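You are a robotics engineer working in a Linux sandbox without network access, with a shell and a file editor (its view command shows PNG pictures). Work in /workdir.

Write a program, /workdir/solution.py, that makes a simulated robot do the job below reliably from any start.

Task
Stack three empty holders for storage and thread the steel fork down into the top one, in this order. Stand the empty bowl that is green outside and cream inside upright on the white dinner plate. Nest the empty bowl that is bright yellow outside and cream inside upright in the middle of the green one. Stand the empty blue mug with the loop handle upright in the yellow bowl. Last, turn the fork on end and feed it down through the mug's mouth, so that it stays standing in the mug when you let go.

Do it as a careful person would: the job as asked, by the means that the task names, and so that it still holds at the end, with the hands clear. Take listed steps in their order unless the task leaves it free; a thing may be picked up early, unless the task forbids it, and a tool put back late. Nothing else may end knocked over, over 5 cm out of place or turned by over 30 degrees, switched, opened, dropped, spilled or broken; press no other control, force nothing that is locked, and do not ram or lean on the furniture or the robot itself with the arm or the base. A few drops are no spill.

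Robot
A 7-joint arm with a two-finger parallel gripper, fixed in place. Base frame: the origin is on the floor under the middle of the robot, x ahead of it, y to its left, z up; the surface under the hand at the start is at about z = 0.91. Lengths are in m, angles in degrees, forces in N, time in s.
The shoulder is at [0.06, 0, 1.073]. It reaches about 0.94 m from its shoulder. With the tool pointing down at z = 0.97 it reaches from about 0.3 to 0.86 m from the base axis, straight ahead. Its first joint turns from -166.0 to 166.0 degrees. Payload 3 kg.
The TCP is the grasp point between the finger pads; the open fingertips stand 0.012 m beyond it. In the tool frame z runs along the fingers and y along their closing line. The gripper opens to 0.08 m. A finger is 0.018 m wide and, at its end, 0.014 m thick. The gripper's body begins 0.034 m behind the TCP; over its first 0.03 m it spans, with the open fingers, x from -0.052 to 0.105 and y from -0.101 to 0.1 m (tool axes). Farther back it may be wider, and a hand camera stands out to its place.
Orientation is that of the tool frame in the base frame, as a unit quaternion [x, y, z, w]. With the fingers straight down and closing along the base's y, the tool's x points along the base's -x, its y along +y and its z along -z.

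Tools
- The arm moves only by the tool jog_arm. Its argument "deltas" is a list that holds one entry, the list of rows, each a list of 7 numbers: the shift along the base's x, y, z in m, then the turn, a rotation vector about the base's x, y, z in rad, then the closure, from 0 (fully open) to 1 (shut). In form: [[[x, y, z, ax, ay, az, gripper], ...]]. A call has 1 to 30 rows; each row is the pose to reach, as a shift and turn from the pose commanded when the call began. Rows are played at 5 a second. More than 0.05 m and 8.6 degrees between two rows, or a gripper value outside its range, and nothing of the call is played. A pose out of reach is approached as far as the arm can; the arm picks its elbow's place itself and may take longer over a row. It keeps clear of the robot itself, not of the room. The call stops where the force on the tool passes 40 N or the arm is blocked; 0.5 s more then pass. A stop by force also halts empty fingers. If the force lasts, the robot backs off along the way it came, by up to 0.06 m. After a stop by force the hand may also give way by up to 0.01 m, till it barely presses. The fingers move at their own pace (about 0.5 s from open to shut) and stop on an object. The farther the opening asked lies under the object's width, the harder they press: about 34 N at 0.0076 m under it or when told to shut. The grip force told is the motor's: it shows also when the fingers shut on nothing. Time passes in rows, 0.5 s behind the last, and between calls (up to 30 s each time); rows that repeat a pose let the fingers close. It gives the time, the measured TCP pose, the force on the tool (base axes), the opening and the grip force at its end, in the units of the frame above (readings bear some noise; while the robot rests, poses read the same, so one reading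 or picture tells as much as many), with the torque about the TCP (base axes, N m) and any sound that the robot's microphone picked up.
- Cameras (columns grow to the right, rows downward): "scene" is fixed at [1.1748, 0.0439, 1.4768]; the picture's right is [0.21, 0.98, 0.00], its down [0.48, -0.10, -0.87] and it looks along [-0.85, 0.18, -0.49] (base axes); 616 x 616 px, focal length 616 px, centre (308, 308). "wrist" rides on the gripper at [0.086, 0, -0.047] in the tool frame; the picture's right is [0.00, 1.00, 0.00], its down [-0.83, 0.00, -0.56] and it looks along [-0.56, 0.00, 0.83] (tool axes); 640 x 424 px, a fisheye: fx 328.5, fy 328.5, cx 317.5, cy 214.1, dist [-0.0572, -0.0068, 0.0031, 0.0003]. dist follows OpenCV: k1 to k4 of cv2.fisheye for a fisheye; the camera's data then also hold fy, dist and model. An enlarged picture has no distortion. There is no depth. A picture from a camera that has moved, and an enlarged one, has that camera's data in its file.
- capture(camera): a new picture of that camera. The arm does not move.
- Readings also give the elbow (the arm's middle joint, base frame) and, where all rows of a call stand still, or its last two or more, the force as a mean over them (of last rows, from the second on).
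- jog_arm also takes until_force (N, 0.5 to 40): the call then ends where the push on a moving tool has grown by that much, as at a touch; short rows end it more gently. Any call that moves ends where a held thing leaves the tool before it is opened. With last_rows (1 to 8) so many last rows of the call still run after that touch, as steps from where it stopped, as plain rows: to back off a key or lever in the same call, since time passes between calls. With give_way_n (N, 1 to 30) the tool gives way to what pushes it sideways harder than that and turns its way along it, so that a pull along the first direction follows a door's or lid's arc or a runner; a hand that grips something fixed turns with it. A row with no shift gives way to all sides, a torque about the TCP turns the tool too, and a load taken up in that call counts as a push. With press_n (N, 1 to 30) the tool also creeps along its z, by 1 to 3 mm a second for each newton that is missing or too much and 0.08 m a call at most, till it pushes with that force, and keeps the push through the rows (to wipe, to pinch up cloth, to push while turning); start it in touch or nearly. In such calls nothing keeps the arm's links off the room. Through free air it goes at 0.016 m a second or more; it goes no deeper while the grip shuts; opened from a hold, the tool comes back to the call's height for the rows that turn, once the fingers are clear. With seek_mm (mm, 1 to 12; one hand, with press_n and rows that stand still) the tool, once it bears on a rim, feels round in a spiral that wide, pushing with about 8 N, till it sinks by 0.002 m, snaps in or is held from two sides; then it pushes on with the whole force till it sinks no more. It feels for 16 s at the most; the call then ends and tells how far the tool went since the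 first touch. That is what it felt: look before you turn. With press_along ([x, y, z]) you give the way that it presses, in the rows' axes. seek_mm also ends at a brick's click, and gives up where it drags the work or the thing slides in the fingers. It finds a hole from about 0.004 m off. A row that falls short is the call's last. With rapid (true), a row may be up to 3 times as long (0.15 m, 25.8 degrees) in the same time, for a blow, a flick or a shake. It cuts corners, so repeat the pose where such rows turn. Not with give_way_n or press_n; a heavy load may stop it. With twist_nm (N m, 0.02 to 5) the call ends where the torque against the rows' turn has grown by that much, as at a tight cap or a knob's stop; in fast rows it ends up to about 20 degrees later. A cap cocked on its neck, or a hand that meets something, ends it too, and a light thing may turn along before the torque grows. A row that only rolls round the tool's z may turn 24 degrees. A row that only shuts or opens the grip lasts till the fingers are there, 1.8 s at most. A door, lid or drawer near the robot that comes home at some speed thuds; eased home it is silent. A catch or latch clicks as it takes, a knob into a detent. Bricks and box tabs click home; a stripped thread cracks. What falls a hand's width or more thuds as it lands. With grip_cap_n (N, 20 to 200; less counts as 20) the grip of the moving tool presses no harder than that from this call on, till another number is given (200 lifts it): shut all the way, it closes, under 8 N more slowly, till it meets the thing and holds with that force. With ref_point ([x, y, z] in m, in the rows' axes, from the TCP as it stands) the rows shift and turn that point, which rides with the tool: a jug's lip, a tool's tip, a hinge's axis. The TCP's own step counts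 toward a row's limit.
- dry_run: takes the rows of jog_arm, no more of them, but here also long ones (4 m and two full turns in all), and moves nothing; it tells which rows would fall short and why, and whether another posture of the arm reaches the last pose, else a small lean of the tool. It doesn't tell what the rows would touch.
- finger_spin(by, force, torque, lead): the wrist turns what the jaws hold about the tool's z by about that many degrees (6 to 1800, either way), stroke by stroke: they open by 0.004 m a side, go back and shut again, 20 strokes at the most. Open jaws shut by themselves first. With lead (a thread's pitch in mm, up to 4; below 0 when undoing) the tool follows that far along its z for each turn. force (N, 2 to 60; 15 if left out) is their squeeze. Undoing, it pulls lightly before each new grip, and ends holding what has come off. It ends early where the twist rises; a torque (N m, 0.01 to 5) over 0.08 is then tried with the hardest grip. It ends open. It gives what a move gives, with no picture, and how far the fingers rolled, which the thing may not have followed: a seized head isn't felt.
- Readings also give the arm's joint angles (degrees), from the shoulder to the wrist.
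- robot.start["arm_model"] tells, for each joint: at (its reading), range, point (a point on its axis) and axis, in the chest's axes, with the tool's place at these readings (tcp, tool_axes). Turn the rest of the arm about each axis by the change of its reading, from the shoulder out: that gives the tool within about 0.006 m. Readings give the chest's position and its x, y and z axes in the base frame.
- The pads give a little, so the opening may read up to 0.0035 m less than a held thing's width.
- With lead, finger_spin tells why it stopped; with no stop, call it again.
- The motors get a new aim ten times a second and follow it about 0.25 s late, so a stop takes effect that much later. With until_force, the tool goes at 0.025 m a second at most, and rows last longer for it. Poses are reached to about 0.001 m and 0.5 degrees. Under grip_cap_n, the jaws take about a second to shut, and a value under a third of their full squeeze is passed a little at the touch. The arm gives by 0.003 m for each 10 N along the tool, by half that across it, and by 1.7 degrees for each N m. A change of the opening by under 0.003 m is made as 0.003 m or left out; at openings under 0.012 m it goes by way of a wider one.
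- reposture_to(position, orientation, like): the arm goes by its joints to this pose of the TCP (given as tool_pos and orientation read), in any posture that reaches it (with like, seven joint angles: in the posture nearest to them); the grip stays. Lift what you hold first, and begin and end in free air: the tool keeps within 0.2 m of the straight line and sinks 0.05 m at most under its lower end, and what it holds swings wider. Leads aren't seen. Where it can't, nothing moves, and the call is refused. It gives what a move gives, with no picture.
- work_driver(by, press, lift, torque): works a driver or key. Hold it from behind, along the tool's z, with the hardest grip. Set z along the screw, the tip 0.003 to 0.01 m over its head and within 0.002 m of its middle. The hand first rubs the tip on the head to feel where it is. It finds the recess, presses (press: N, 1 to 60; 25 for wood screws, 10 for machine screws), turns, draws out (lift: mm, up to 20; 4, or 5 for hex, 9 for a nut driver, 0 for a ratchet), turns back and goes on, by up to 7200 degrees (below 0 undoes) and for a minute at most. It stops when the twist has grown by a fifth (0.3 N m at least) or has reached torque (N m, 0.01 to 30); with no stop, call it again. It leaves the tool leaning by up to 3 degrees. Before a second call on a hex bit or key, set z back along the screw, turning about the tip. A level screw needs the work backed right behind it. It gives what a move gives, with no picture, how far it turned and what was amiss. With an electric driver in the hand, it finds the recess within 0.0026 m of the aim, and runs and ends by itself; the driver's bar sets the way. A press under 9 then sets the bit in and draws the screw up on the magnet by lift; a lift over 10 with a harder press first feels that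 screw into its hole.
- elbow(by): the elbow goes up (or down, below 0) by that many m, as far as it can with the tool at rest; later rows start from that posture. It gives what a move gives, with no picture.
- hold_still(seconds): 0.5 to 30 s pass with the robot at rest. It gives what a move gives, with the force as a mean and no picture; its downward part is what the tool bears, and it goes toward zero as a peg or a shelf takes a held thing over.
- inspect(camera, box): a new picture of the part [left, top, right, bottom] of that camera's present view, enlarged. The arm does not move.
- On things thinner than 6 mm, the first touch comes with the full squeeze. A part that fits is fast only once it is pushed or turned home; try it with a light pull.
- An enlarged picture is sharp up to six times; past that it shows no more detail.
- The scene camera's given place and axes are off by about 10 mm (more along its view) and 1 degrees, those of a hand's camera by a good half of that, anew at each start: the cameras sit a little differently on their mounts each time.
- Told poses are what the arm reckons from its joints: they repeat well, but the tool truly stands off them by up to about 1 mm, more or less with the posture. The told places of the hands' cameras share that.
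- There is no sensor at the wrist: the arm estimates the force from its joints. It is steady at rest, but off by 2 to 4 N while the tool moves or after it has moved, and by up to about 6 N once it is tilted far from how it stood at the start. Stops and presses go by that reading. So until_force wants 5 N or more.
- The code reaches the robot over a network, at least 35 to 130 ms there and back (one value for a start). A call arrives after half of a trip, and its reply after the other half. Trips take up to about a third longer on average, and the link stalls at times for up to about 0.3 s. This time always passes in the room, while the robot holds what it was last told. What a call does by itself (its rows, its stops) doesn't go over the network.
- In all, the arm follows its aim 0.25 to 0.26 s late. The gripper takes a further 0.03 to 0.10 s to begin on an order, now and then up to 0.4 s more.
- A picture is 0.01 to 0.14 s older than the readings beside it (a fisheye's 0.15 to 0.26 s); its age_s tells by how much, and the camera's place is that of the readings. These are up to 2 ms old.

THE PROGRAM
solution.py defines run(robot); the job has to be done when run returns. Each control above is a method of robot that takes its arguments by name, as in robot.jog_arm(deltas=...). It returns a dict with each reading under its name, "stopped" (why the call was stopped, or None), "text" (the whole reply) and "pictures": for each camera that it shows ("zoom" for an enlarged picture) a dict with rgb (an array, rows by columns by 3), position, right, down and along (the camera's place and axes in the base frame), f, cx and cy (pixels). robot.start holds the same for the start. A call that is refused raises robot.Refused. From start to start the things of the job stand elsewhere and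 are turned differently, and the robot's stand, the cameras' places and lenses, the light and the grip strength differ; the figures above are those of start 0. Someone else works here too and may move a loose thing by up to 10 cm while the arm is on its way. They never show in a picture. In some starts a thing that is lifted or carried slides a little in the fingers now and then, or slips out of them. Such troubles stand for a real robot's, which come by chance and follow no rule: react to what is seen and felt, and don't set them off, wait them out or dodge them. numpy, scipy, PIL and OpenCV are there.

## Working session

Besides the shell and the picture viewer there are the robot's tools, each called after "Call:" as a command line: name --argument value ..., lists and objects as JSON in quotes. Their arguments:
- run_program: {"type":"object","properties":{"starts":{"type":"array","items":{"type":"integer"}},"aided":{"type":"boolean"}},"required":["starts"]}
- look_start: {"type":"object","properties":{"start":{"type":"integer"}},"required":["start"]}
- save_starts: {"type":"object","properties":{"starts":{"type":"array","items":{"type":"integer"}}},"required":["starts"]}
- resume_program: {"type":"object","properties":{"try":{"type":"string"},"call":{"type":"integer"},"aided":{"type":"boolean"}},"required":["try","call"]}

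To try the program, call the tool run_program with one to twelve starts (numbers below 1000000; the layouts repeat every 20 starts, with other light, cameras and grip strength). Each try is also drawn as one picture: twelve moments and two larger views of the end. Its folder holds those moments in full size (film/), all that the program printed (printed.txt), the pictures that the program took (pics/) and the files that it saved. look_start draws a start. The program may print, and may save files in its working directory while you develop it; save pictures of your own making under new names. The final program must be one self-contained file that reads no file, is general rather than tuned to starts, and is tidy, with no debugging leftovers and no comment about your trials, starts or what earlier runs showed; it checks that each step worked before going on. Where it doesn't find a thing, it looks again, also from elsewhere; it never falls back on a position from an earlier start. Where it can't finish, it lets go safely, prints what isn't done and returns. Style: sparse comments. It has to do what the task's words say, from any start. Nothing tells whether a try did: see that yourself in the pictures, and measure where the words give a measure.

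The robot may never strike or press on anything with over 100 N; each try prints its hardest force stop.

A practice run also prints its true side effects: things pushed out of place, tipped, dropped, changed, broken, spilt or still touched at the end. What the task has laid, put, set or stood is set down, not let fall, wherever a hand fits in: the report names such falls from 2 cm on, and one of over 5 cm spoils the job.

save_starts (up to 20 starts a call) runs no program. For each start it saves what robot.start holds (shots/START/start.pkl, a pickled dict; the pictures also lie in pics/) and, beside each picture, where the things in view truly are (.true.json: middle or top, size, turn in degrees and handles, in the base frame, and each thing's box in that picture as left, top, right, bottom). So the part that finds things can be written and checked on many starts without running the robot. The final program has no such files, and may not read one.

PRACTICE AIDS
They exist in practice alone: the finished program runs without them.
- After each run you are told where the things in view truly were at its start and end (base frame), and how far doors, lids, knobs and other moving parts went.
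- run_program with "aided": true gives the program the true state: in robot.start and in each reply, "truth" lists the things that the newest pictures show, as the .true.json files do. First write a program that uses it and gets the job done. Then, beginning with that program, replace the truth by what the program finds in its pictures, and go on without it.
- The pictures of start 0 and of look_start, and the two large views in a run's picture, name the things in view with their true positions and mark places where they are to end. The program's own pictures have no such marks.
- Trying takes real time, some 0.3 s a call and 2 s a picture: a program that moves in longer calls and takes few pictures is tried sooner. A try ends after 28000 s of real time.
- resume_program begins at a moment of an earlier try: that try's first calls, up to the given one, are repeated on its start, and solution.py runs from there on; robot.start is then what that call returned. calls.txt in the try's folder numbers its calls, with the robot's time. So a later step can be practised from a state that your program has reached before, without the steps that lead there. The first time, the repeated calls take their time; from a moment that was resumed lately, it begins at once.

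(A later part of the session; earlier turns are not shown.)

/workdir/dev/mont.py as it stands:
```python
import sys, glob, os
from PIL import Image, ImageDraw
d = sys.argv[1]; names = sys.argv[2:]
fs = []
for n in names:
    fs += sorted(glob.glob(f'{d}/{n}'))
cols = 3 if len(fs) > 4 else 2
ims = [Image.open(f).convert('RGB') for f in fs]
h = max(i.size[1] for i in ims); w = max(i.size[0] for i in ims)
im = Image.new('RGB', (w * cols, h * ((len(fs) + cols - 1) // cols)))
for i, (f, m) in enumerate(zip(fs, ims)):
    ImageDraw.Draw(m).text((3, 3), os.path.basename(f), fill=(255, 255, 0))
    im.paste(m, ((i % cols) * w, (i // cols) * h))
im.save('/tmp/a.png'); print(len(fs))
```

Call:
resume_program --try "004_start0" --call 77 --aided true

```text
start 0: the program ran to its end; ended at 120 s after 48 calls; force stops 1, the hardest at 40 N; side effects: none; picture: runs/005_start0/film.png
truly, at the start (base frame, m): cereal bowl middle [0.386, 0.482, 0.944], turned 161.0 degrees; dinner plate middle [0.528, 0.252, 0.922], turned -45.0 degrees; cereal bowl middle [0.686, 0.12, 0.944], turned -45.0 degrees; mug middle [0.203, 0.384, 0.957], turned 134.0 degrees; fork middle [0.191, 0.536, 0.921], turned -137.0 degrees
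truly, at the end (base frame, m): cereal bowl middle [0.527, 0.25, 0.95], turned 165.0 degrees; dinner plate middle [0.528, 0.252, 0.922], turned -45.0 degrees; cereal bowl middle [0.525, 0.254, 0.975], turned -34.0 degrees; mug middle [0.518, 0.265, 1.001], turned 121.0 degrees; fork middle [0.191, 0.536, 0.921], turned -137.0 degrees; ramekin middle [0.817, 0.216, 0.939], turned -45.0 degrees
5, -150.6] stop None
     fork [0.191, 0.536, 0.921] yaw -137.0 tilt 0 [0.91, 0.932] [[0.211, 0.555, 0.917]]
lift t 88.2 [0.2287, 0.5727, 1.0585] F [-0.1, 0.0, 0.6] M [0.07, 0.0, 0.07] w 0.0 26.5 q [52.9, 22.0, 20.9, 90.1, 2.9, 87.2, -150.0] stop None
     fork [0.191, 0.536, 0.921] yaw -137.0 tilt 0 [0.91, 0.932] [[0.211, 0.555, 0.917]]
would fall short: row 1 (row 1: joint 2, 7 at its end (1 is at the shoulder); short by 0.037 m and 8.0 degrees; another posture of the arm reaches the last pose)
over t 93.9 [0.5072, 0.2464, 1.2314] F [0.3, -2.2, 1.2] M [-0.07, 0.1, -0.39] w 0.0 26.9 q [119.2, -98.7, -61.3, 125.5, -46.8, 63.8, -208.9] stop None
     fork [0.191, 0.536, 0.921] yaw -137.0 tilt 0 [0.91, 0.932] [[0.211, 0.555, 0.917]]
in t 95.1 [0.5078, 0.246, 1.2294] F [-0.1, -2.3, 1.9] M [-0.09, -0.04, -0.34] w 0.0 26.3 q [118.8, -98.7, -61.6, 125.9, -47.2, 63.3, -208.6] stop None
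     fork [0.191, 0.536, 0.921] yaw -137.0 tilt 0 [0.91, 0.932] [[0.211, 0.555, 0.917]]
touch t 110.1 [0.5098, 0.2456, 1.1828] F [-0.3, -2.4, 1.4] M [-0.02, 0.02, -0.17] w 0.0 27.3 q [114.1, -99.0, -67.9, 130.9, -49.4, 57.8, -208.6] stop None
     mug [0.518, 0.265, 1.001] yaw 121.0 tilt 3 [0.951, 1.051] [[0.49, 0.31, 1.012]]
     fork [0.191, 0.536, 0.921] yaw -137.0 tilt 0 [0.91, 0.932] [[0.211, 0.555, 0.917]]
tip [0.4970318  0.25433601 1.03027874]
lean t 111.5 [0.506, 0.2502, 1.1841] F [-1.7, -2.5, 1.3] M [0.08, -0.05, -0.43] w 0.0 27.0 q [114.8, -98.0, -67.4, 130.7, -49.4, 58.6, -209.0] stop None
     mug [0.518, 0.265, 1.001] yaw 121.0 tilt 3 [0.951, 1.051] [[0.49, 0.31, 1.012]]
     fork [0.191, 0.536, 0.921] yaw -137.0 tilt 0 [0.91, 0.932] [[0.211, 0.555, 0.917]]
open t 113.3 [0.506, 0.2502, 1.1841] F [-1.8, -2.7, 1.7] M [0.05, -0.06, -0.44] w 0.0318 0.1 q [114.8, -98.1, -67.5, 130.7, -49.4, 58.6, -209.0] stop None
     mug [0.518, 0.265, 1.001] yaw 121.0 tilt 3 [0.951, 1.051] [[0.49, 0.31, 1.012]]
     fork [0.191, 0.536, 0.921] yaw -137.0 tilt 0 [0.91, 0.932] [[0.211, 0.555, 0.917]]
out t 114.3 [0.5067, 0.2445, 1.1887] F [0.0, -2.5, 0.8] M [-0.01, 0.1, -0.39] w 0.0318 0.1 q [114.9, -98.8, -66.2, 130.1, -50.0, 60.5, -208.6] stop None
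     mug [0.518, 0.265, 1.001] yaw 121.0 tilt 3 [0.951, 1.051] [[0.49, 0.31, 1.012]]
     fork [0.191, 0.536, 0.921] yaw -137.0 tilt 0 [0.91, 0.932] [[0.211, 0.555, 0.917]]
     mug [0.518, 0.265, 1.001] yaw 121.0 tilt 3 [0.951, 1.051] [[0.49, 0.31, 1.012]]
     fork [0.191, 0.536, 0.921] yaw -137.0 tilt 0 [0.91, 0.932] [[0.211, 0.555, 0.917]]
```

```bash
cd /workdir; d=$(ls -d runs/* | tail -1); echo $d; cat $d/printed.txt;  python dev/mont.py $d/pics '*wrist.png' '*zoom.png'
```

```text
runs/005_start0
a t 81.0 [0.2298, 0.5716, 1.0746] F [-0.1, 0.6, 1.6] M [0.01, -0.06, 0.06] w 0.0315 0.0 q [54.9, 20.7, 18.4, 89.2, 3.6, 88.6, -150.2] stop None
b t 82.6 [0.2294, 0.573, 0.9584] F [1.0, -0.7, 1.2] M [0.22, 0.15, 0.02] w 0.0315 0.1 q [54.5, 26.3, 18.8, 98.6, 1.5, 73.5, -150.7] stop stopped in row 4: the force on the tool passed its limit at 40 N (the readings are from after the stop); the commanded pose is now the measured one
touch t 83.8 [0.2294, 0.5729, 0.9574] F [-1.5, -2.8, 3.9] M [0.38, -0.26, -0.03] w 0.0315 0.0 q [54.4, 26.3, 19.0, 98.8, 1.5, 73.1, -150.6] stop stopped in row 3: the force on the tool changed by as much as was asked; the commanded pose now lies on the row's line, as far along as the tool got
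h 0.0474 0.014354492739361919
back t 84.6 [0.2293, 0.573, 0.9589] F [0.9, -1.2, 2.3] M [0.2, -0.06, -0.1] w 0.0315 0.1 q [54.3, 26.7, 19.0, 97.9, 1.5, 74.4, -150.8] stop None
grip t 86.2 [0.2292, 0.5731, 0.9589] F [0.4, -0.7, 2.8] M [0.24, -0.09, -0.04] w 0.0 26.5 q [54.4, 26.8, 19.0, 97.8, 1.3, 74.5, -150.6] stop None
     fork [0.191, 0.536, 0.921] yaw -137.0 tilt 0 [0.91, 0.932] [[0.211, 0.555, 0.917]]
lift t 88.2 [0.2287, 0.5727, 1.0585] F [-0.1, 0.0, 0.6] M [0.07, 0.0, 0.07] w 0.0 26.5 q [52.9, 22.0, 20.9, 90.1, 2.9, 87.2, -150.0] stop None
     fork [0.191, 0.536, 0.921] yaw -137.0 tilt 0 [0.91, 0.932] [[0.211, 0.555, 0.917]]
would fall short: row 1 (row 1: joint 2, 7 at its end (1 is at the shoulder); short by 0.037 m and 8.0 degrees; another posture of the arm reaches the last pose)
over t 93.9 [0.5072, 0.2464, 1.2314] F [0.3, -2.2, 1.2] M [-0.07, 0.1, -0.39] w 0.0 26.9 q [119.2, -98.7, -61.3, 125.5, -46.8, 63.8, -208.9] stop None
     fork [0.191, 0.536, 0.921] yaw -137.0 tilt 0 [0.91, 0.932] [[0.211, 0.555, 0.917]]
in t 95.1 [0.5078, 0.246, 1.2294] F [-0.1, -2.3, 1.9] M [-0.09, -0.04, -0.34] w 0.0 26.3 q [118.8, -98.7, -61.6, 125.9, -47.2, 63.3, -208.6] stop None
     fork [0.191, 0.536, 0.921] yaw -137.0 tilt 0 [0.91, 0.932] [[0.211, 0.555, 0.917]]
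touch t 110.1 [0.5098, 0.2456, 1.1828] F [-0.3, -2.4, 1.4] M [-0.02, 0.02, -0.17] w 0.0 27.3 q [114.1, -99.0, -67.9, 130.9, -49.4, 57.8, -208.6] stop None
     mug [0.518, 0.265, 1.001] yaw 121.0 tilt 3 [0.951, 1.051] [[0.49, 0.31, 1.012]]
     fork [0.191, 0.536, 0.921] yaw -137.0 tilt 0 [0.91, 0.932] [[0.211, 0.555, 0.917]]
tip [0.4970318  0.25433601 1.03027874]
lean t 111.5 [0.506, 0.2502, 1.1841] F [-1.7, -2.5, 1.3] M [0.08, -0.05, -0.43] w 0.0 27.0 q [114.8, -98.0, -67.4, 130.7, -49.4, 58.6, -209.0] stop None
     mug [0.518, 0.265, 1.001] yaw 121.0 tilt 3 [0.951, 1.051] [[0.49, 0.31, 1.012]]
     fork [0.191, 0.536, 0.921] yaw -137.0 tilt 0 [0.91, 0.932] [[0.211, 0.555, 0.917]]
open t 113.3 [0.506, 0.2502, 1.1841] F [-1.8, -2.7, 1.7] M [0.05, -0.06, -0.44] w 0.0318 0.1 q [114.8, -98.1, -67.5, 130.7, -49.4, 58.6, -209.0] stop None
     mug [0.518, 0.265, 1.001] yaw 121.0 tilt 3 [0.951, 1.051] [[0.49, 0.31, 1.012]]
     fork [0.191, 0.536, 0.921] yaw -137.0 tilt 0 [0.91, 0.932] [[0.211, 0.555, 0.917]]
out t 114.3 [0.5067, 0.2445, 1.1887] F [0.0, -2.5, 0.8] M [-0.01, 0.1, -0.39] w 0.0318 0.1 q [114.9, -98.8, -66.2, 130.1, -50.0, 60.5, -208.6] stop None
     mug [0.518, 0.265, 1.001] yaw 121.0 tilt 3 [0.951, 1.051] [[0.49, 0.31, 1.012]]
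     fork [0.191, 0.536, 0.921] yaw -137.0 tilt 0 [0.91, 0.932] [[0.211, 0.555, 0.917]]
     mug [0.518, 0.265, 1.001] yaw 121.0 tilt 3 [0.951, 1.051] [[0.49, 0.31, 1.012]]
     fork [0.191, 0.536, 0.921] yaw -137.0 tilt 0 [0.91, 0.932] [[0.211, 0.555, 0.917]]
10
```

View /tmp/a.png

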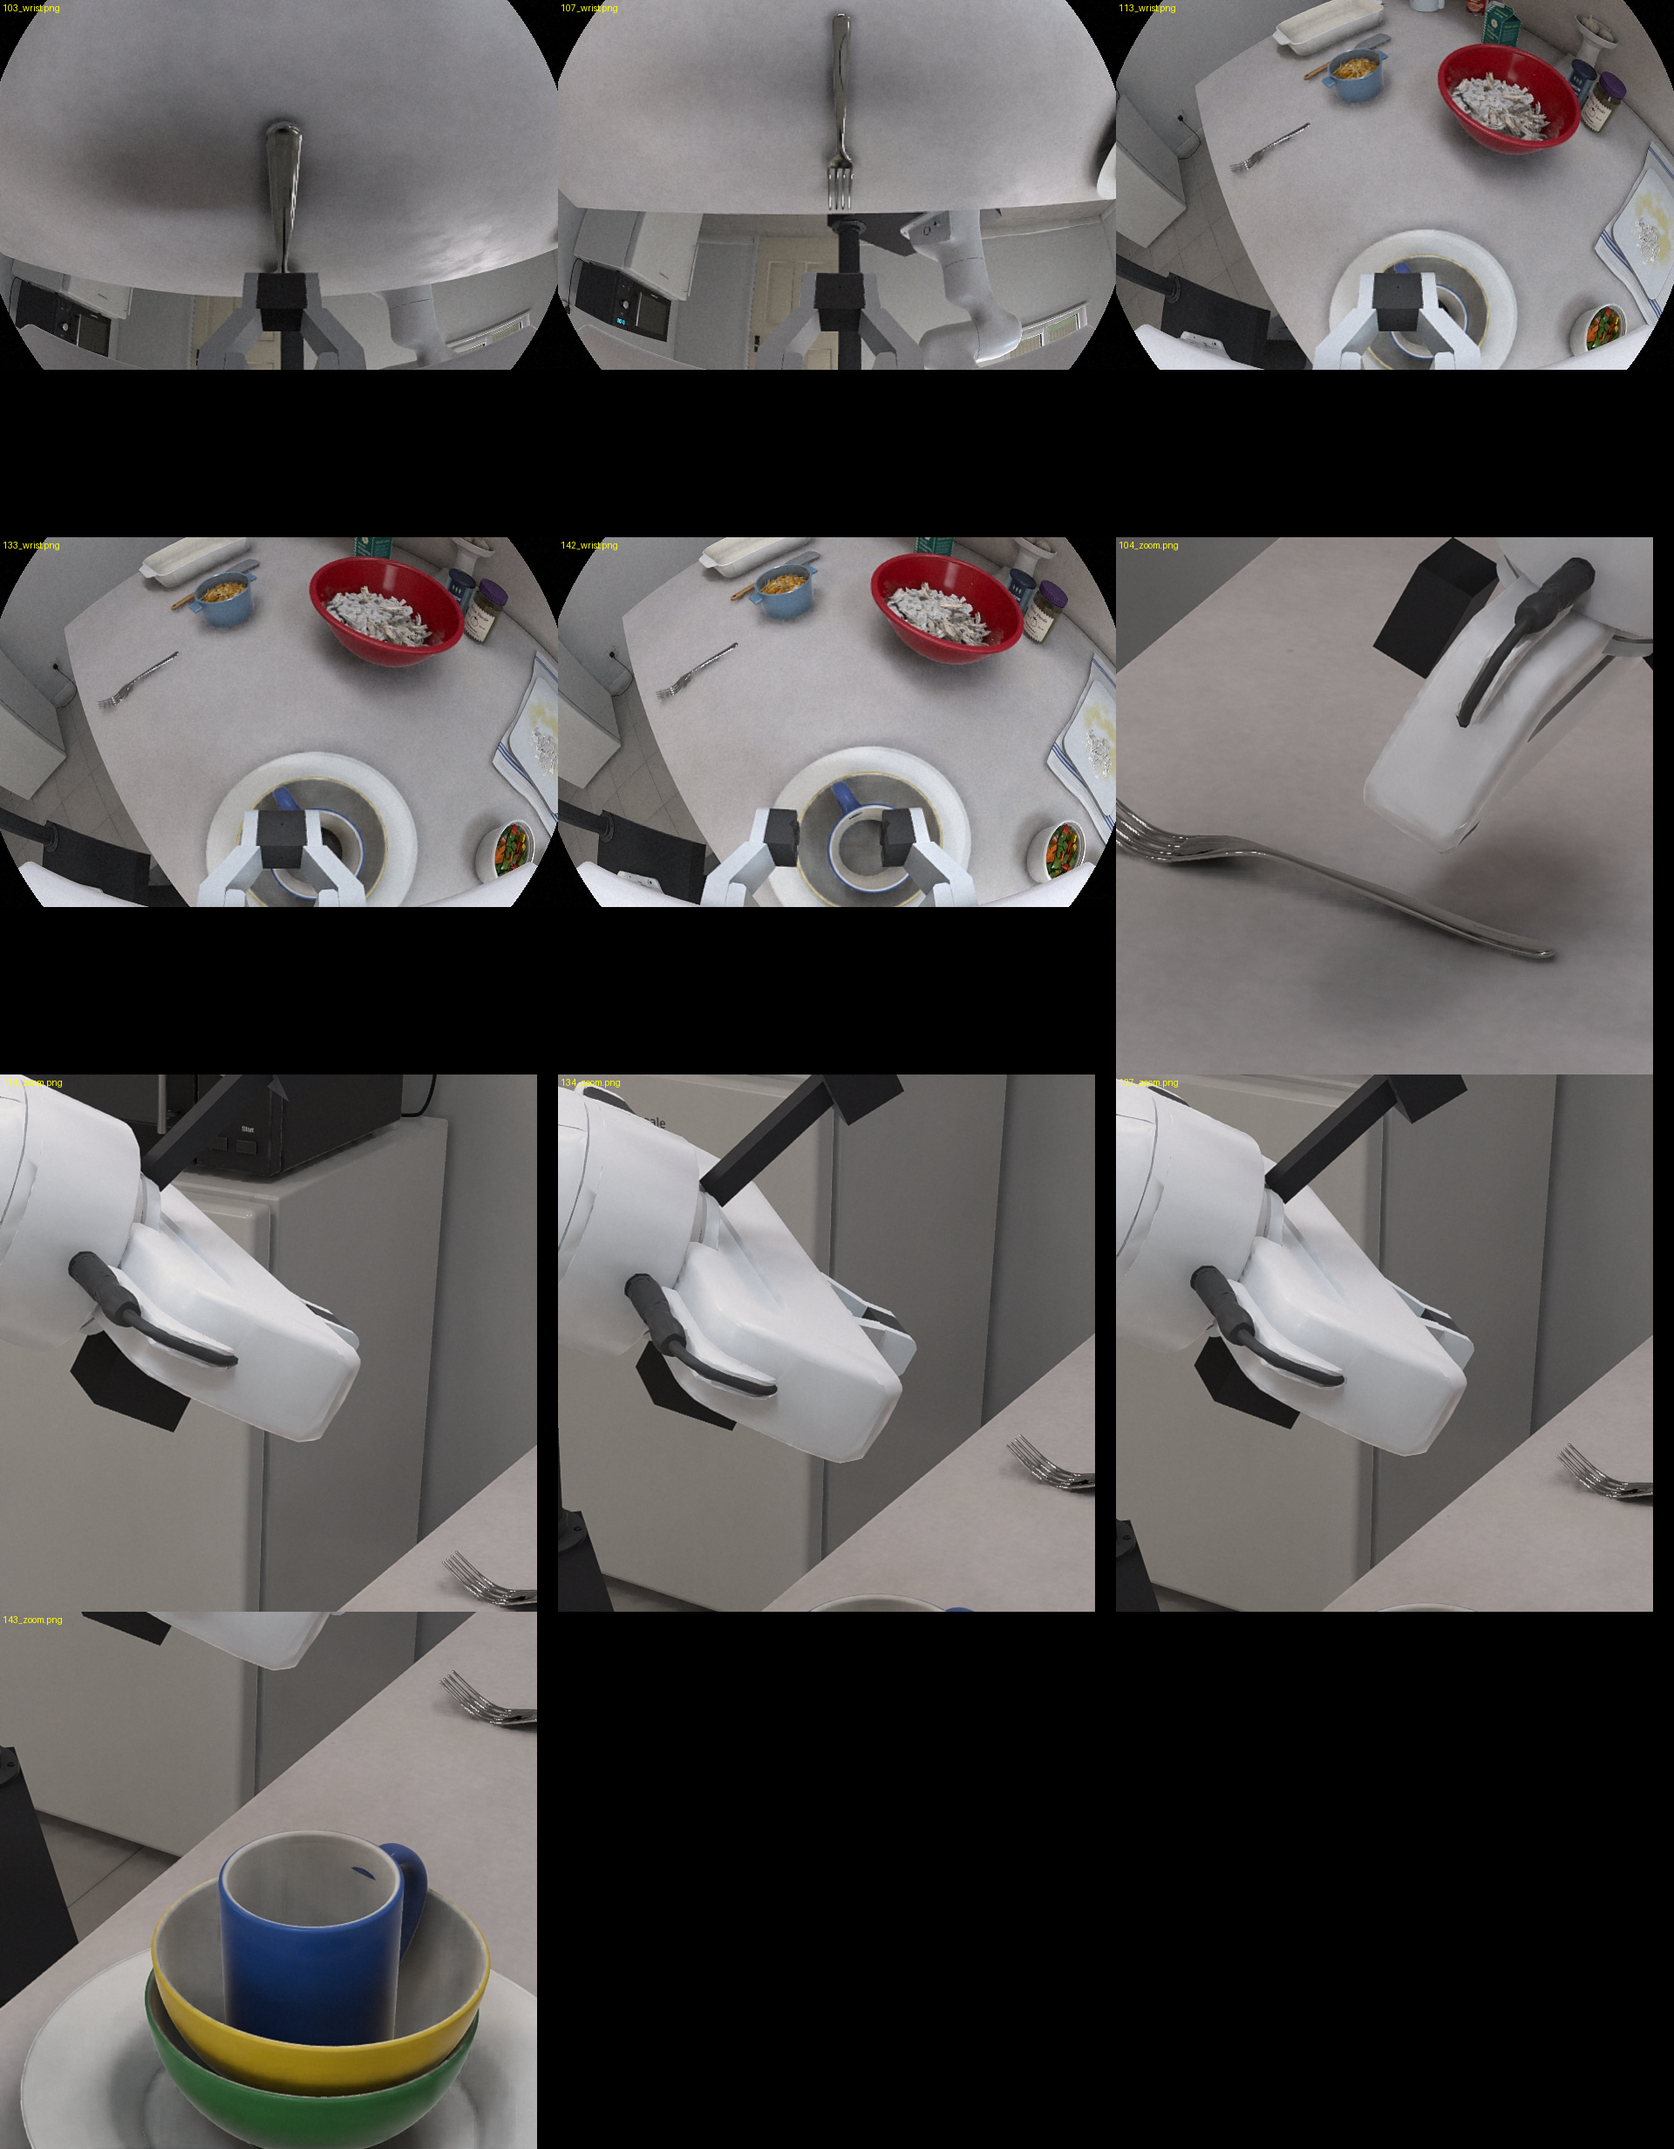

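```bash
cd /workdir; cat > dev/kin.py <<'EOF'
import numpy as np, pickle, re, sys
from scipy.spatial.transform import Rotation as Rot
d=pickle.load(open('shots/0/start.pkl','rb')); m=d['arm_model']
at=np.radians(m['at']); P=np.array(m['point'])+d['chest position']; A=np.array(m['axis']); A/=np.linalg.norm(A,axis=1)[:,None]
tcp=np.array(m['tcp'])+d['chest position']; R0=np.array(m['tool_axes']).T
def fk(q):
    R=np.eye(3); t=np.zeros(3); ax=[];pt=[]
    for i in range(7):
        a=R@A[i]; p=R@P[i]+t; ax.append(a); pt.append(p)
        S=Rot.from_rotvec(a*(q[i]-at[i])).as_matrix()
        R=S@R; t=S@(t-p)+p
    p=R@tcp+t; ax=np.array(ax); pt=np.array(pt)
    return p,R@R0,np.r_[np.cross(ax,p-pt).T,ax.T]
rows=[]
for f in ['runs/003_start0/printed.txt']:
    for l in open(f):
        k=re.match(r'(\w+) t [\d.]+ (\[.*?\]).* q (\[.*?\])',l)
        if k: rows.append((k[1],np.array(eval(k[2])),np.radians(eval(k[3]))))
for (n0,p0,q0),(n1,p1,q1) in zip(rows,rows[1:]):
    pa,Ra,_=fk(q0); pb,Rb,_=fk(q1)
    if np.linalg.norm(pa-pb)<0.04: continue
    q=q0.copy(); w=Rot.from_matrix(Rb@Ra.T).as_rotvec()
    for k in range(1,41):
        p,R,J=fk(q)
        e=np.r_[pa+(pb-pa)*k/40-p,(Rot.from_rotvec(w*k/40)*Rot.from_matrix(Ra@R.T)).as_rotvec()]
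        q+=np.linalg.pinv(J)@e
    print(n1,np.round((pb-p1)*1000,1),np.round(np.degrees(q1),1),np.round(np.degrees(q-q1),1))
EOF
python dev/kin.py
```

```text
down [ 0.6 -0.3 -0.7] [ 66.1  12.1 -22.6 119.4  29.7  53.5 -19.7] [ 0.9  0.1 -0.9 -0.   0.2  0.1 -0.2]
lift [-0.3 -0.1 -0.2] [ 65.1   3.8 -22.1 111.3  21.7  67.6 -10.7] [ 1.7  0.  -1.8 -0.   0.1  0.  -0.1]
over [ 0.2 -0.3  0.5] [ 52.4   7.6 -38.8 106.3  21.6  79.1 -37.8] [-3.  -0.3  3.2  0.  -0.5 -0.2  0.3]
near [ 0.4 -0.   0.3] [ 50.7  12.7 -36.5 113.3  25.7  68.9 -42.8] [ 1.2  0.2 -1.3 -0.   0.3  0.1 -0.2]
out [ 0.6 -0.7  0.2] [ 48.5  12.5 -36.1 110.6  24.5  71.3 -43.1] [ 0.6  0.1 -0.7 -0.   0.2  0.1 -0.1]
up [-0.3  0.4 -0.5] [ 47.5   7.9 -35.5 101.   20.6  83.7 -37.5] [ 1.3  0.1 -1.4 -0.   0.2  0.1 -0.2]
above [-0.  -0.3  0.4] [ 30.7  31.6 -42.   87.3  37.8  80.9 -38.7] [-1.6 -0.7  2.3  0.1 -1.2 -0.6  0.6]
down [ 0.1 -0.2 -0.6] [ 32.   33.3 -39.5  92.9  39.6  73.6 -39.9] [ 0.7  0.3 -0.9 -0.1  0.5  0.3 -0.3]
lift [ 0.1  0.2 -0. ] [ 31.9  27.7 -42.1  83.2  34.6  86.5 -33.5] [ 0. -0. -0.  0.  0.  0. -0.]
over [0.3 0.3 0.2] [ 5.030e+01  1.000e-01 -3.560e+01  1.145e+02  1.970e+01  7.160e+01
 -2.290e+01] [ 2.4 -0.  -2.4  0.   0.  -0.  -0. ]
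near [ 0.4  0.  -0.1] [ 49.2   4.5 -34.7 120.4  23.6  62.9 -27.4] [ 0.8  0.  -0.8 -0.   0.1  0.  -0.1]
out [-0.   0.1 -0.3] [ 47.3   3.7 -34.6 116.9  21.7  67.7 -27.1] [ 0.6  0.  -0.6 -0.   0.   0.  -0. ]
up [ 0.2 -0.5  0.2] [ 46.2  -0.7 -33.4 106.9  17.8  79.9 -21.2] [ 1.3 -0.  -1.3  0.  -0.  -0.   0. ]
above [0.4 0.6 0.4] [ 61.  -25.6   3.5 146.9   1.8  58.8  17.9] [ 0.6 -0.  -0.6  0.  -0.3 -0.   0.2]
lift [0.  0.3 0.6] [ 59.6 -28.9   4.6 140.6   2.3  67.9  17.6] [ 0.8  0.  -0.7  0.  -0.4 -0.   0.3]
over [ 0.1  0.5 -0.1] [ 42.4  -4.1 -17.6 116.3  -1.2  68.1  -4.7] [ 1.2 -0.  -1.2  0.  -0.1 -0.   0.1]
near [ 0.3 -0.1 -0.5] [ 41.8  -2.  -17.3 122.3  -0.6  59.4  -5.2] [ 0.5 -0.  -0.5  0.  -0.   0.   0. ]
out [ 0.1  0.2 -0.1] [ 41.1  -2.8 -16.5 120.8  -0.8  61.6  -5. ] [ 0.5 -0.  -0.5  0.  -0.   0.   0. ]
up [ 0.6 -0.1  0.2] [ 40.4  -5.3 -15.4 108.7  -1.4  76.6  -4.6] [ 0.8 -0.  -0.8  0.  -0.1  0.   0.1]
```

```bash
cd /workdir; cat > dev/base.py <<'EOF'
import numpy as np, cv2, pickle, time
from scipy.spatial.transform import Rotation as Rot
UP = np.array([0.0, 0.0, 1.0])
def turn(pose):
    y, p, r = np.radians(pose[3:6])
    cy, sy, cp, sp, cr, sr = np.cos(y), np.sin(y), np.cos(p), np.sin(p), np.cos(r), np.sin(r)
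    return (np.array([[-cy, -sy, 0], [-sy, cy, 0], [0, 0, -1.0]])
            @ np.array([[cp, 0, sp], [0, 1, 0], [-sp, 0, cp]]) @ np.array([[1, 0, 0], [0, cr, -sr], [0, sr, cr]]))
def heading(deg):
    return np.array([np.cos(np.radians(deg)), np.sin(np.radians(deg)), 0.0])
def bearing(p):
    return float(np.degrees(np.arctan2(p[1], p[0])))
def shifted(pose, d):
    return np.r_[pose[:3] + d, pose[3:]]
def between(a, b, step=0.04, swing=7.5):
    ra, rb = np.hypot(*a[:2]), np.hypot(*b[:2]); aa, ab = bearing(a), bearing(b)
    length = np.linalg.norm([np.radians(ab - aa) * max(ra, rb), rb - ra, b[2] - a[2]])
    n = int(max(1, np.ceil(length / step), np.ceil(np.linalg.norm(b[3:] - a[3:]) * 1.1 / swing)))
    out = []
    for t in np.arange(1, n + 1) / n:
        p = a + (b - a) * t
        p[:2] = (ra + (rb - ra) * t) * heading(aa + (ab - aa) * t)[:2]
        out.append(p)
    return out
class Arm:
    def __init__(s, robot):
        s.r = robot; s.last = robot.start; s.g = 0.0
        q = s.last['joint angles']
        x = s.R[:, 0]; yaw = bearing(-x); want = q[0] + q[2] - q[6]
        s.pose = np.r_[s.p, yaw + 360 * round((want - yaw) / 360), 0, 0]
    @property
    def p(s): return np.array(s.last['tool_pos'], float)
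    @property
    def R(s): return Rot.from_quat(s.last['orientation']).as_matrix()
    def move(s, pose, g=None, step=0.04, swing=7.5, **kw):
        if g is not None: s.g = g
        pose = np.array(pose, float)
        path = between(np.r_[s.p, s.pose[3:]], pose, step, swing)
        for i in range(0, len(path), 20):
            rows = [[*(p[:3] - s.p), *Rot.from_matrix(turn(p) @ s.R.T).as_rotvec(), s.g] for p in path[i:i + 20]]
            s.last = s.r.jog_arm(deltas=[[[float(x) for x in r] for r in rows]], **kw)
            if s.last['stopped']: break
        s.pose = np.r_[s.p, pose[3:]]
        return s.last
    def grip(s, g, n=4, **kw):
        s.g = g
        s.last = s.r.jog_arm(deltas=[[[0, 0, 0, 0, 0, 0, g]] * n], **kw)
        return s.last
    def say(s, tag):
        l = s.last
        print(tag, 't', l['t'], l['tool_pos'], 'F', l['contact_force'], 'M', l['moment'], 'w', l['gripper_width'], l['gripper_force'], 'q', l['joint angles'], 'stop', (l['stopped'] or '')[:70])
def save(name, o):
    pickle.dump(o, open(name + '.pkl', 'wb'))
def tr(a, names, tag=''):
    r = a.r.capture(camera='scene'); a.scene = r['pictures']['scene']
    out = []
    for t in r['truth']:
        if t['name'] in names:
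            print('   ', tag, t['name'], t['centre'], 'yaw', t['yaw'], 'tilt', t['tilt'], t['foot_top_z'], t.get('handles'))
            out.append(t)
    return out
def zoom(a, p, half=70):
    c = a.scene; d = np.array(p) - c['position']
    u = c['cx'] + c['f'] * (d @ c['right']) / (d @ c['along']); v = c['cy'] + c['f'] * (d @ c['down']) / (d @ c['along'])
    u = np.clip(u, half, 616 - half); v = np.clip(v, half, 616 - half)
    a.r.inspect(camera='scene', box=[int(u - half), int(v - half), int(u + half), int(v + half)])
EOF
cat > dev/e5.py <<'EOF'
T = 25; LEAN = 0
def run(robot):
    a = Arm(robot); a.g = 0.6
    tr(a, [])
    f = np.array([0.191, 0.536, 0.91]); u = heading(-137)
    t = np.radians(T)
    h = 0.012 * np.cos(t) + 0.009 * np.sin(t)
    p = np.r_[f - 0.05 * u + h * UP - 0.008 * np.sin(t) * u, 43, T, 0]
    a.move(shifted(p, 0.15 * UP)); a.say('a'); robot.capture(camera='wrist')
    a.move(shifted(p, 0.06 * UP)); a.move(shifted(p, 0.01 * UP), until_force=8); a.say('b')
    a.move(shifted(p, -0.01 * UP), until_force=6, step=0.003); a.say('touch'); print('h', a.p[2] - 0.91, h)
    a.move(shifted(a.pose, 0.001 * UP)); a.say('back')
    a.grip(1); a.say('grip'); tr(a, ['fork']); robot.capture(camera='wrist'); zoom(a, a.p, 52)
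    tip = a.R.T @ (f + 0.0975 * u + 0.021 * UP - a.p)
    a.move(shifted(a.pose, 0.1 * UP), step=0.02); a.say('lift'); tr(a, ['fork']); robot.capture(camera='wrist')
    m = np.array([0.527, 0.25, 1.048])
    a.move(shifted(a.pose, 0.2 * UP))
    def at(p, yaw, pitch, roll=0):
        q = np.r_[p, yaw, pitch, roll]
        return shifted(q, -turn(q) @ tip)
    q = at(m + 0.03 * UP, 25, T - 90)
    a.move(q); a.say('over'); tr(a, ['fork']); robot.capture(camera='wrist'); zoom(a, a.p - 0.05 * UP, 90)
    a.move(shifted(q, -0.09 * UP), until_force=8); a.say('in'); tr(a, ['fork'])
    a.move(shifted(q, -0.125 * UP), step=0.003, until_force=5); a.say('touch'); tr(a, ['fork', 'mug']); robot.capture(camera='wrist'); zoom(a, a.p - 0.05 * UP, 90)
    tp = a.p + a.R @ tip; print('tip', tp)
    a.grip(0.6); a.say('open'); tr(a, ['fork', 'mug']); zoom(a, m, 90)
    a.move(shifted(a.pose, -0.08 * a.R[:, 2]), step=0.02); a.say('out'); tr(a, ['fork', 'mug']); robot.capture(camera='wrist'); zoom(a, m, 90)
    robot.hold_still(seconds=5); tr(a, ['fork', 'mug'])
EOF
cat dev/base.py dev/e5.py > solution.py
```

```text
(no output)
```

Call:
resume_program --try "004_start0" --call 77 --aided true

```text
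start 0: the program ran to its end; ended at 110 s after 34 calls; force stops 0; side effects: none; picture: runs/006_start0/film.png
truly, at the start (base frame, m): cereal bowl middle [0.386, 0.482, 0.944], turned 161.0 degrees; dinner plate middle [0.528, 0.252, 0.922], turned -45.0 degrees; cereal bowl middle [0.686, 0.12, 0.944], turned -45.0 degrees; mug middle [0.203, 0.384, 0.957], turned 134.0 degrees; fork middle [0.191, 0.536, 0.921], turned -137.0 degrees
truly, at the end (base frame, m): cereal bowl middle [0.527, 0.25, 0.95], turned 165.0 degrees; dinner plate middle [0.528, 0.252, 0.922], turned -45.0 degrees; cereal bowl middle [0.525, 0.254, 0.975], turned -34.0 degrees; mug middle [0.519, 0.266, 1.001], turned 124.0 degrees; fork middle [0.558, 0.255, 1.037], turned -174.0 degrees; ramekin middle [0.817, 0.216, 0.939], turned -45.0 degrees
, 0.16] w 0.0315 0.0 q [61.0, 31.2, 10.6, 94.7, 6.4, 76.9, 25.7] stop stopped in row 6: the force on the tool changed by as much as was aske
h 0.015000000000000013 0.014679257800106094
back t 83.2 [0.2303, 0.5723, 0.9261] F [0.8, 0.0, 0.7] M [0.15, 0.01, 0.08] w 0.0315 0.1 q [61.0, 31.1, 10.6, 94.7, 6.5, 77.0, 25.7] stop 
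grip t 84.8 [0.2303, 0.5723, 0.9261] F [1.0, 0.0, 0.6] M [0.15, 0.03, 0.09] w 0.0091 33.6 q [61.0, 31.1, 10.7, 94.7, 6.5, 77.0, 25.6] stop 
     fork [0.191, 0.536, 0.921] yaw -137.0 tilt 0 [0.91, 0.932] [[0.211, 0.554, 0.917]]
lift t 86.7 [0.2299, 0.572, 1.026] F [0.5, -0.7, -0.7] M [0.15, -0.06, 0.03] w 0.0091 33.5 q [60.2, 24.9, 11.7, 89.3, 6.5, 88.1, 27.1] stop 
     fork [0.191, 0.535, 1.02] yaw -137.0 tilt 1 [1.008, 1.032] [[0.211, 0.554, 1.017]]
over t 92.0 [0.5297, 0.2534, 1.229] F [-3.6, -0.6, -0.9] M [-0.11, -0.05, -0.38] w 0.0091 33.8 q [13.3, -23.6, 7.2, 147.3, -34.0, -11.0, 33.8] stop 
     fork [0.535, 0.255, 1.176] yaw 24.0 tilt 90 [1.078, 1.273] [[0.538, 0.257, 1.203]]
in t 96.5 [0.5321, 0.2512, 1.1391] F [-3.1, -1.9, 0.7] M [-0.09, -0.01, -0.09] w 0.0091 34.0 q [-15.7, -17.5, 38.4, 154.6, -16.4, -27.5, 23.0] stop 
     fork [0.537, 0.253, 1.086] yaw 23.0 tilt 90 [0.988, 1.183] [[0.54, 0.255, 1.113]]
touch t 99.7 [0.5311, 0.252, 1.111] F [-2.7, -0.9, 0.9] M [-0.14, 0.01, -0.16] w 0.0091 34.1 q [-21.2, -13.4, 45.9, 155.9, -10.0, -32.3, 16.8] stop stopped in row 12: the force on the tool changed by as much as was ask
     mug [0.518, 0.265, 1.001] yaw 122.0 tilt 3 [0.95, 1.052] [[0.49, 0.31, 1.012]]
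     fork [0.535, 0.254, 1.058] yaw 167.0 tilt 90 [0.96, 1.155] [[0.539, 0.255, 1.085]]
tip [0.52648768 0.25044858 0.95999995]
open t 101.7 [0.5311, 0.252, 1.111] F [-2.5, -1.2, 0.2] M [-0.18, -0.02, -0.16] w 0.0322 0.1 q [-21.2, -13.4, 45.9, 156.0, -9.9, -32.3, 16.7] stop 
     mug [0.519, 0.266, 1.001] yaw 124.0 tilt 6 [0.946, 1.055] [[0.49, 0.31, 1.013]]
     fork [0.558, 0.255, 1.037] yaw -174.0 tilt 56 [0.95, 1.124] [[0.577, 0.257, 1.057]]
out t 103.5 [0.4655, 0.221, 1.1451] F [-2.7, -1.5, 0.5] M [-0.03, 0.05, -0.3] w 0.0322 0.1 q [-1.8, -31.0, 21.2, 165.7, -28.5, -25.6, 32.7] stop 
     mug [0.519, 0.266, 1.001] yaw 124.0 tilt 6 [0.946, 1.055] [[0.49, 0.31, 1.013]]
     fork [0.558, 0.255, 1.037] yaw -174.0 tilt 56 [0.95, 1.124] [[0.577, 0.257, 1.057]]
     mug [0.519, 0.266, 1.001] yaw 124.0 tilt 6 [0.946, 1.055] [[0.49, 0.31, 1.013]]
     fork [0.558, 0.255, 1.037] yaw -174.0 tilt 56 [0.95, 1.124] [[0.577, 0.257, 1.057]]
```

```bash
cd /workdir; d=$(ls -d runs/* | tail -1); echo $d; python dev/mont.py $d/pics '*wrist.png' '*zoom.png'; head -12 $d/printed.txt
```

```text
runs/006_start0
11
a t 76.6 [0.2303, 0.5732, 1.0748] F [-0.1, -0.1, 0.2] M [0.08, 0.0, 0.07] w 0.0315 0.0 q [59.7, 24.2, 12.5, 83.3, 6.7, 95.3, 28.3] stop 
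b t 80.6 [0.2295, 0.5718, 0.9343] F [0.9, 0.4, 1.2] M [0.01, 0.03, 0.1] w 0.0315 0.0 q [61.2, 30.4, 10.6, 94.5, 6.2, 77.9, 25.8] stop 
touch t 82.4 [0.2303, 0.5723, 0.925] F [0.0, -0.5, 0.6] M [0.18, -0.07, 0.16] w 0.0315 0.0 q [61.0, 31.2, 10.6, 94.7, 6.4, 76.9, 25.7] stop stopped in row 6: the force on the tool changed by as much as was aske
h 0.015000000000000013 0.014679257800106094
back t 83.2 [0.2303, 0.5723, 0.9261] F [0.8, 0.0, 0.7] M [0.15, 0.01, 0.08] w 0.0315 0.1 q [61.0, 31.1, 10.6, 94.7, 6.5, 77.0, 25.7] stop 
grip t 84.8 [0.2303, 0.5723, 0.9261] F [1.0, 0.0, 0.6] M [0.15, 0.03, 0.09] w 0.0091 33.6 q [61.0, 31.1, 10.7, 94.7, 6.5, 77.0, 25.6] stop 
     fork [0.191, 0.536, 0.921] yaw -137.0 tilt 0 [0.91, 0.932] [[0.211, 0.554, 0.917]]
lift t 86.7 [0.2299, 0.572, 1.026] F [0.5, -0.7, -0.7] M [0.15, -0.06, 0.03] w 0.0091 33.5 q [60.2, 24.9, 11.7, 89.3, 6.5, 88.1, 27.1] stop 
     fork [0.191, 0.535, 1.02] yaw -137.0 tilt 1 [1.008, 1.032] [[0.211, 0.554, 1.017]]
over t 92.0 [0.5297, 0.2534, 1.229] F [-3.6, -0.6, -0.9] M [-0.11, -0.05, -0.38] w 0.0091 33.8 q [13.3, -23.6, 7.2, 147.3, -34.0, -11.0, 33.8] stop 
     fork [0.535, 0.255, 1.176] yaw 24.0 tilt 90 [1.078, 1.273] [[0.538, 0.257, 1.203]]
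in t 96.5 [0.5321, 0.2512, 1.1391] F [-3.1, -1.9, 0.7] M [-0.09, -0.01, -0.09] w 0.0091 34.0 q [-15.7, -17.5, 38.4, 154.6, -16.4, -27.5, 23.0] stop 
```

View /tmp/a.png

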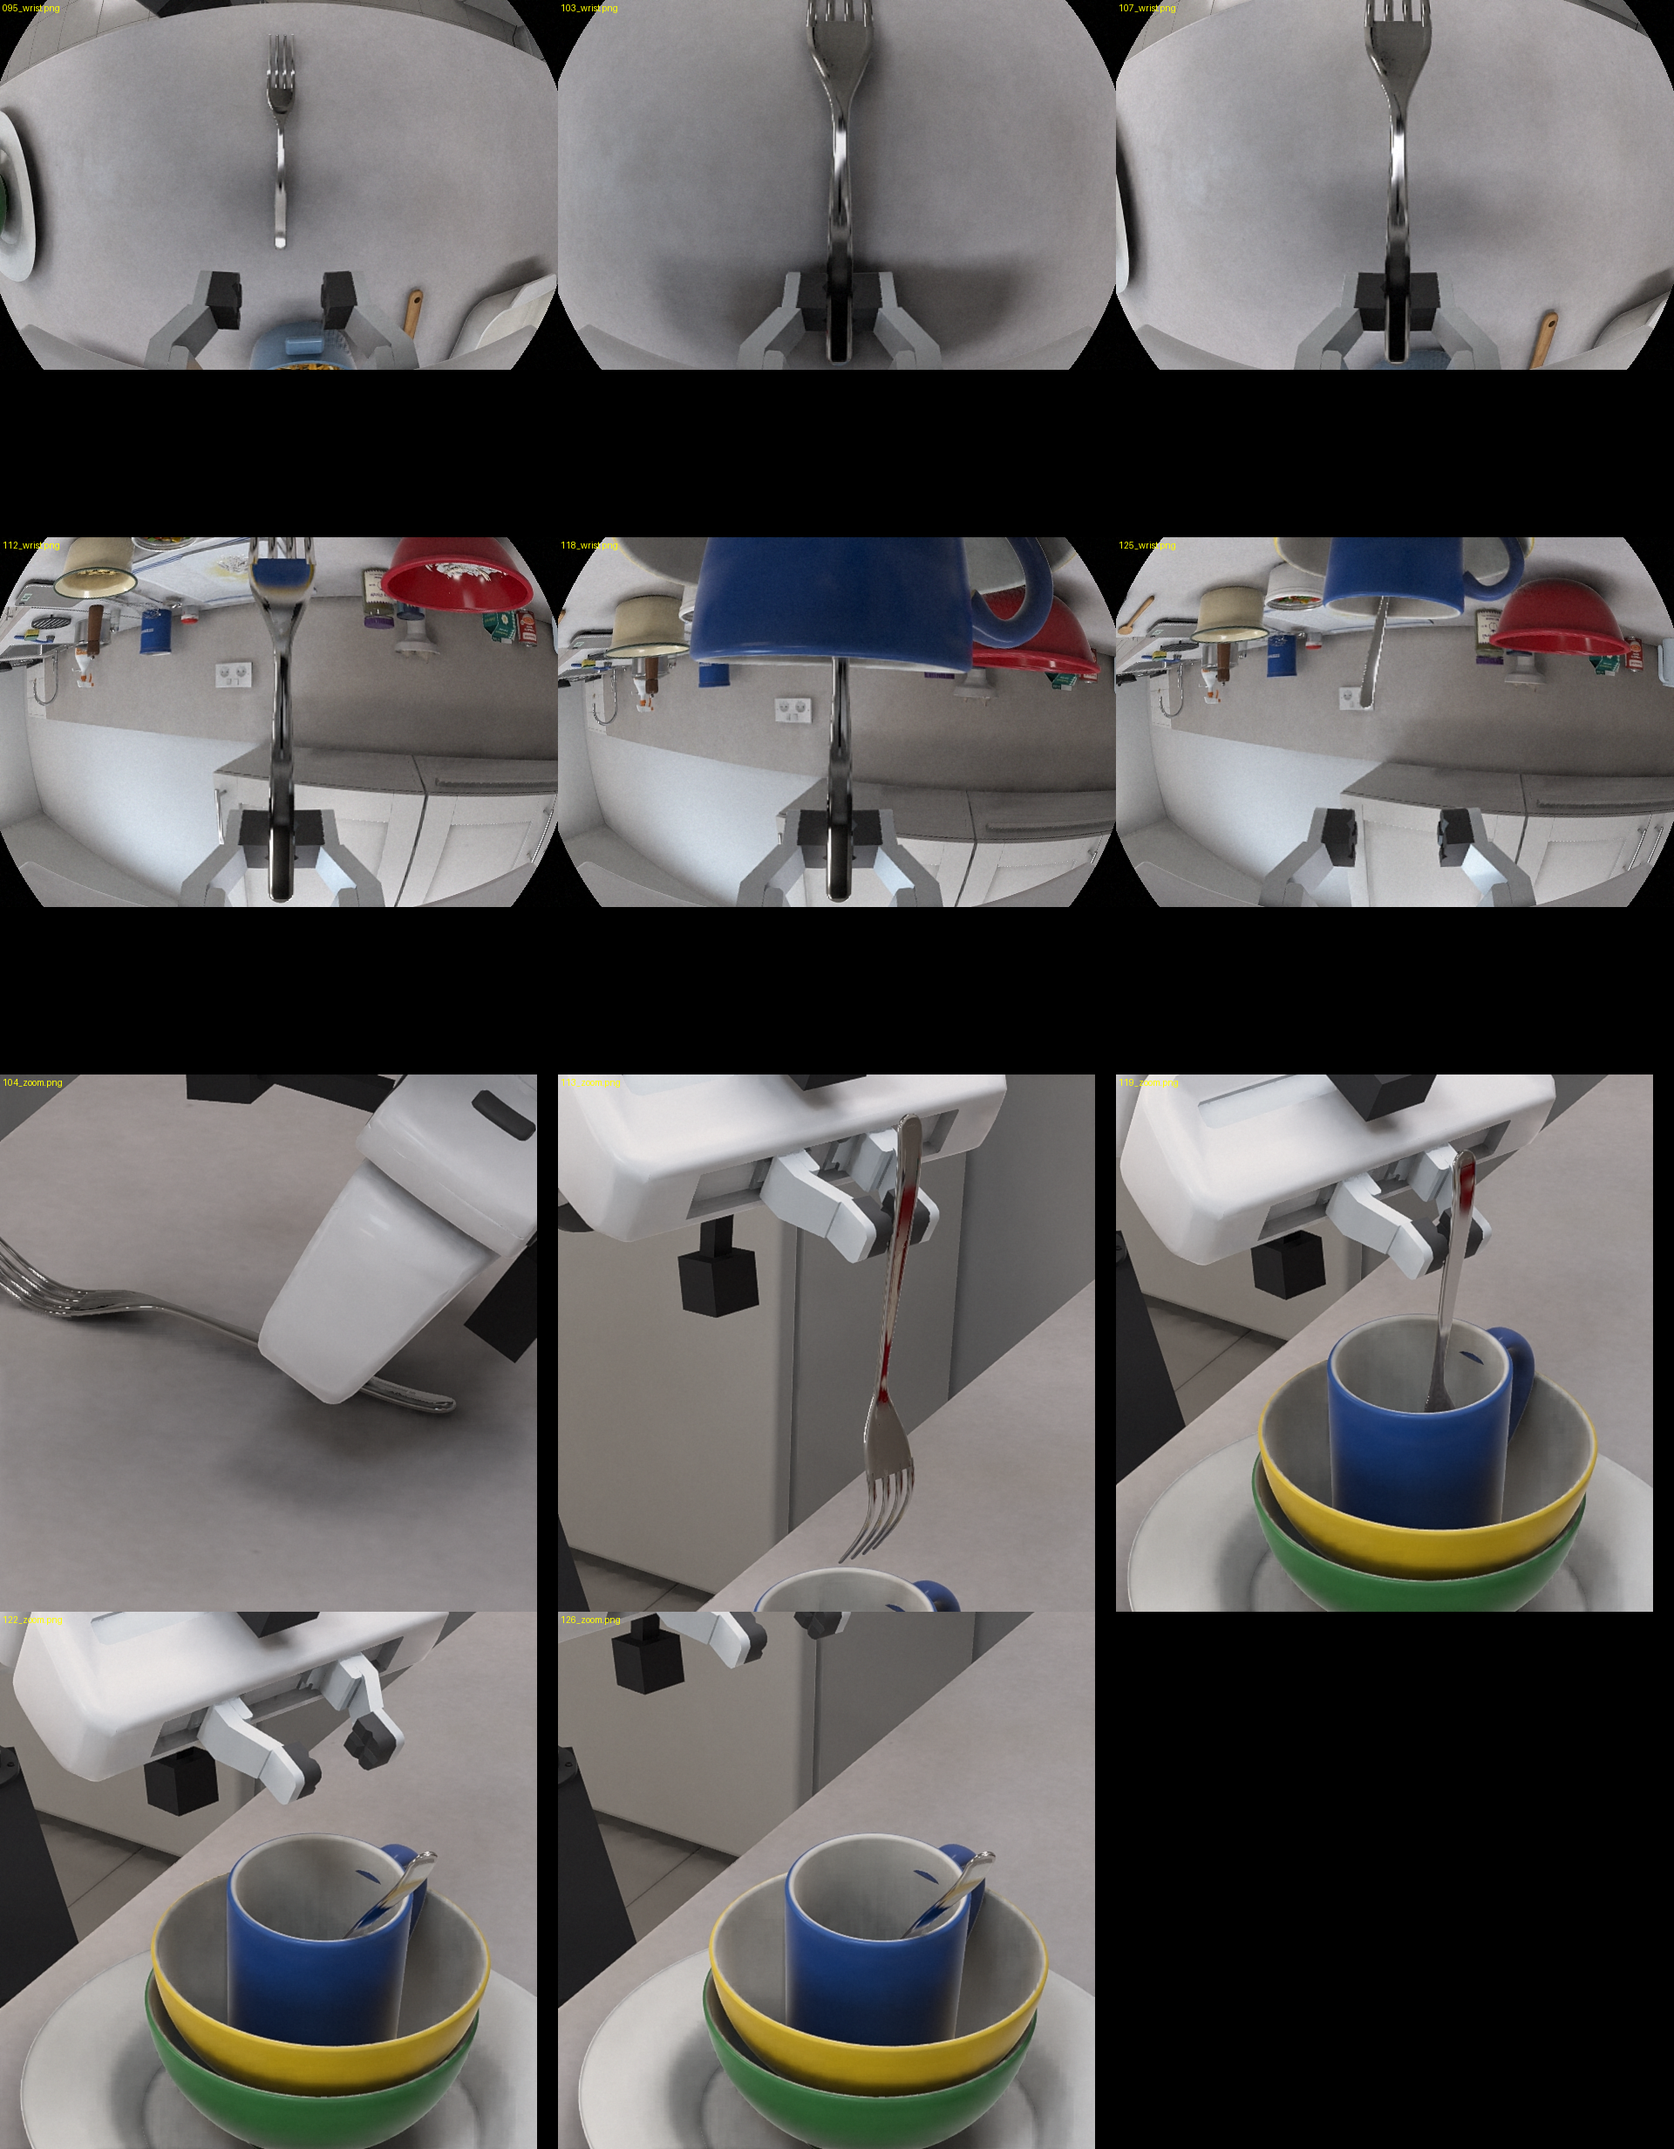

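```bash
cd /workdir; sed -n 50,60p runs/004_start0/calls.txt; cat > dev/e6.py <<'EOF'
def run(robot):
    a = Arm(robot); a.g = 1.0
    N = ['mug', 'cereal bowl']
    def body(t):
        return np.array(t['centre']) - 0.0185 * heading(t['yaw'])
    for off in (0.004, 0.008, 0.012, 0.0, 0.006):
        T = tr(a, N, 'over'); mug = [t for t in T if t['name'] == 'mug'][0]; ye = [t for t in T if t['name'] != 'mug'][1]
        d = np.array(ye['centre']) - off * heading(mug['yaw']) - body(mug); d[2] = 0
        p = shifted(a.pose, d); p[2] = 1.06
        a.move(p); a.move(p); p[2] = 1.03
        a.move(p, step=0.003, until_force=5); a.say('touch %s' % off); T = tr(a, N)
        a.grip(0.75); robot.hold_still(seconds=2); T = tr(a, N, 'rest')
        mug = [t for t in T if t['name'] == 'mug'][0]; print('   body', body(mug).round(4))
        if off == 0.006: break
        a.grip(1.0); a.move(shifted(a.pose, 0.04 * UP), step=0.02)
    a.move(shifted(a.pose, 0.15 * UP), step=0.02); zoom(a, [0.527, 0.25, 1.0])
EOF
cat dev/base.py dev/e6.py > solution.py
```

```text
50 51.0 s jog_arm
51 51.1 s capture
52 52.9 s jog_arm
53 53.0 s capture
54 53.1 s capture
55 56.5 s jog_arm
56 56.6 s capture
57 56.7 s capture
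58 58.0 s jog_arm
59 60.4 s jog_arm
60 60.5 s capture
```

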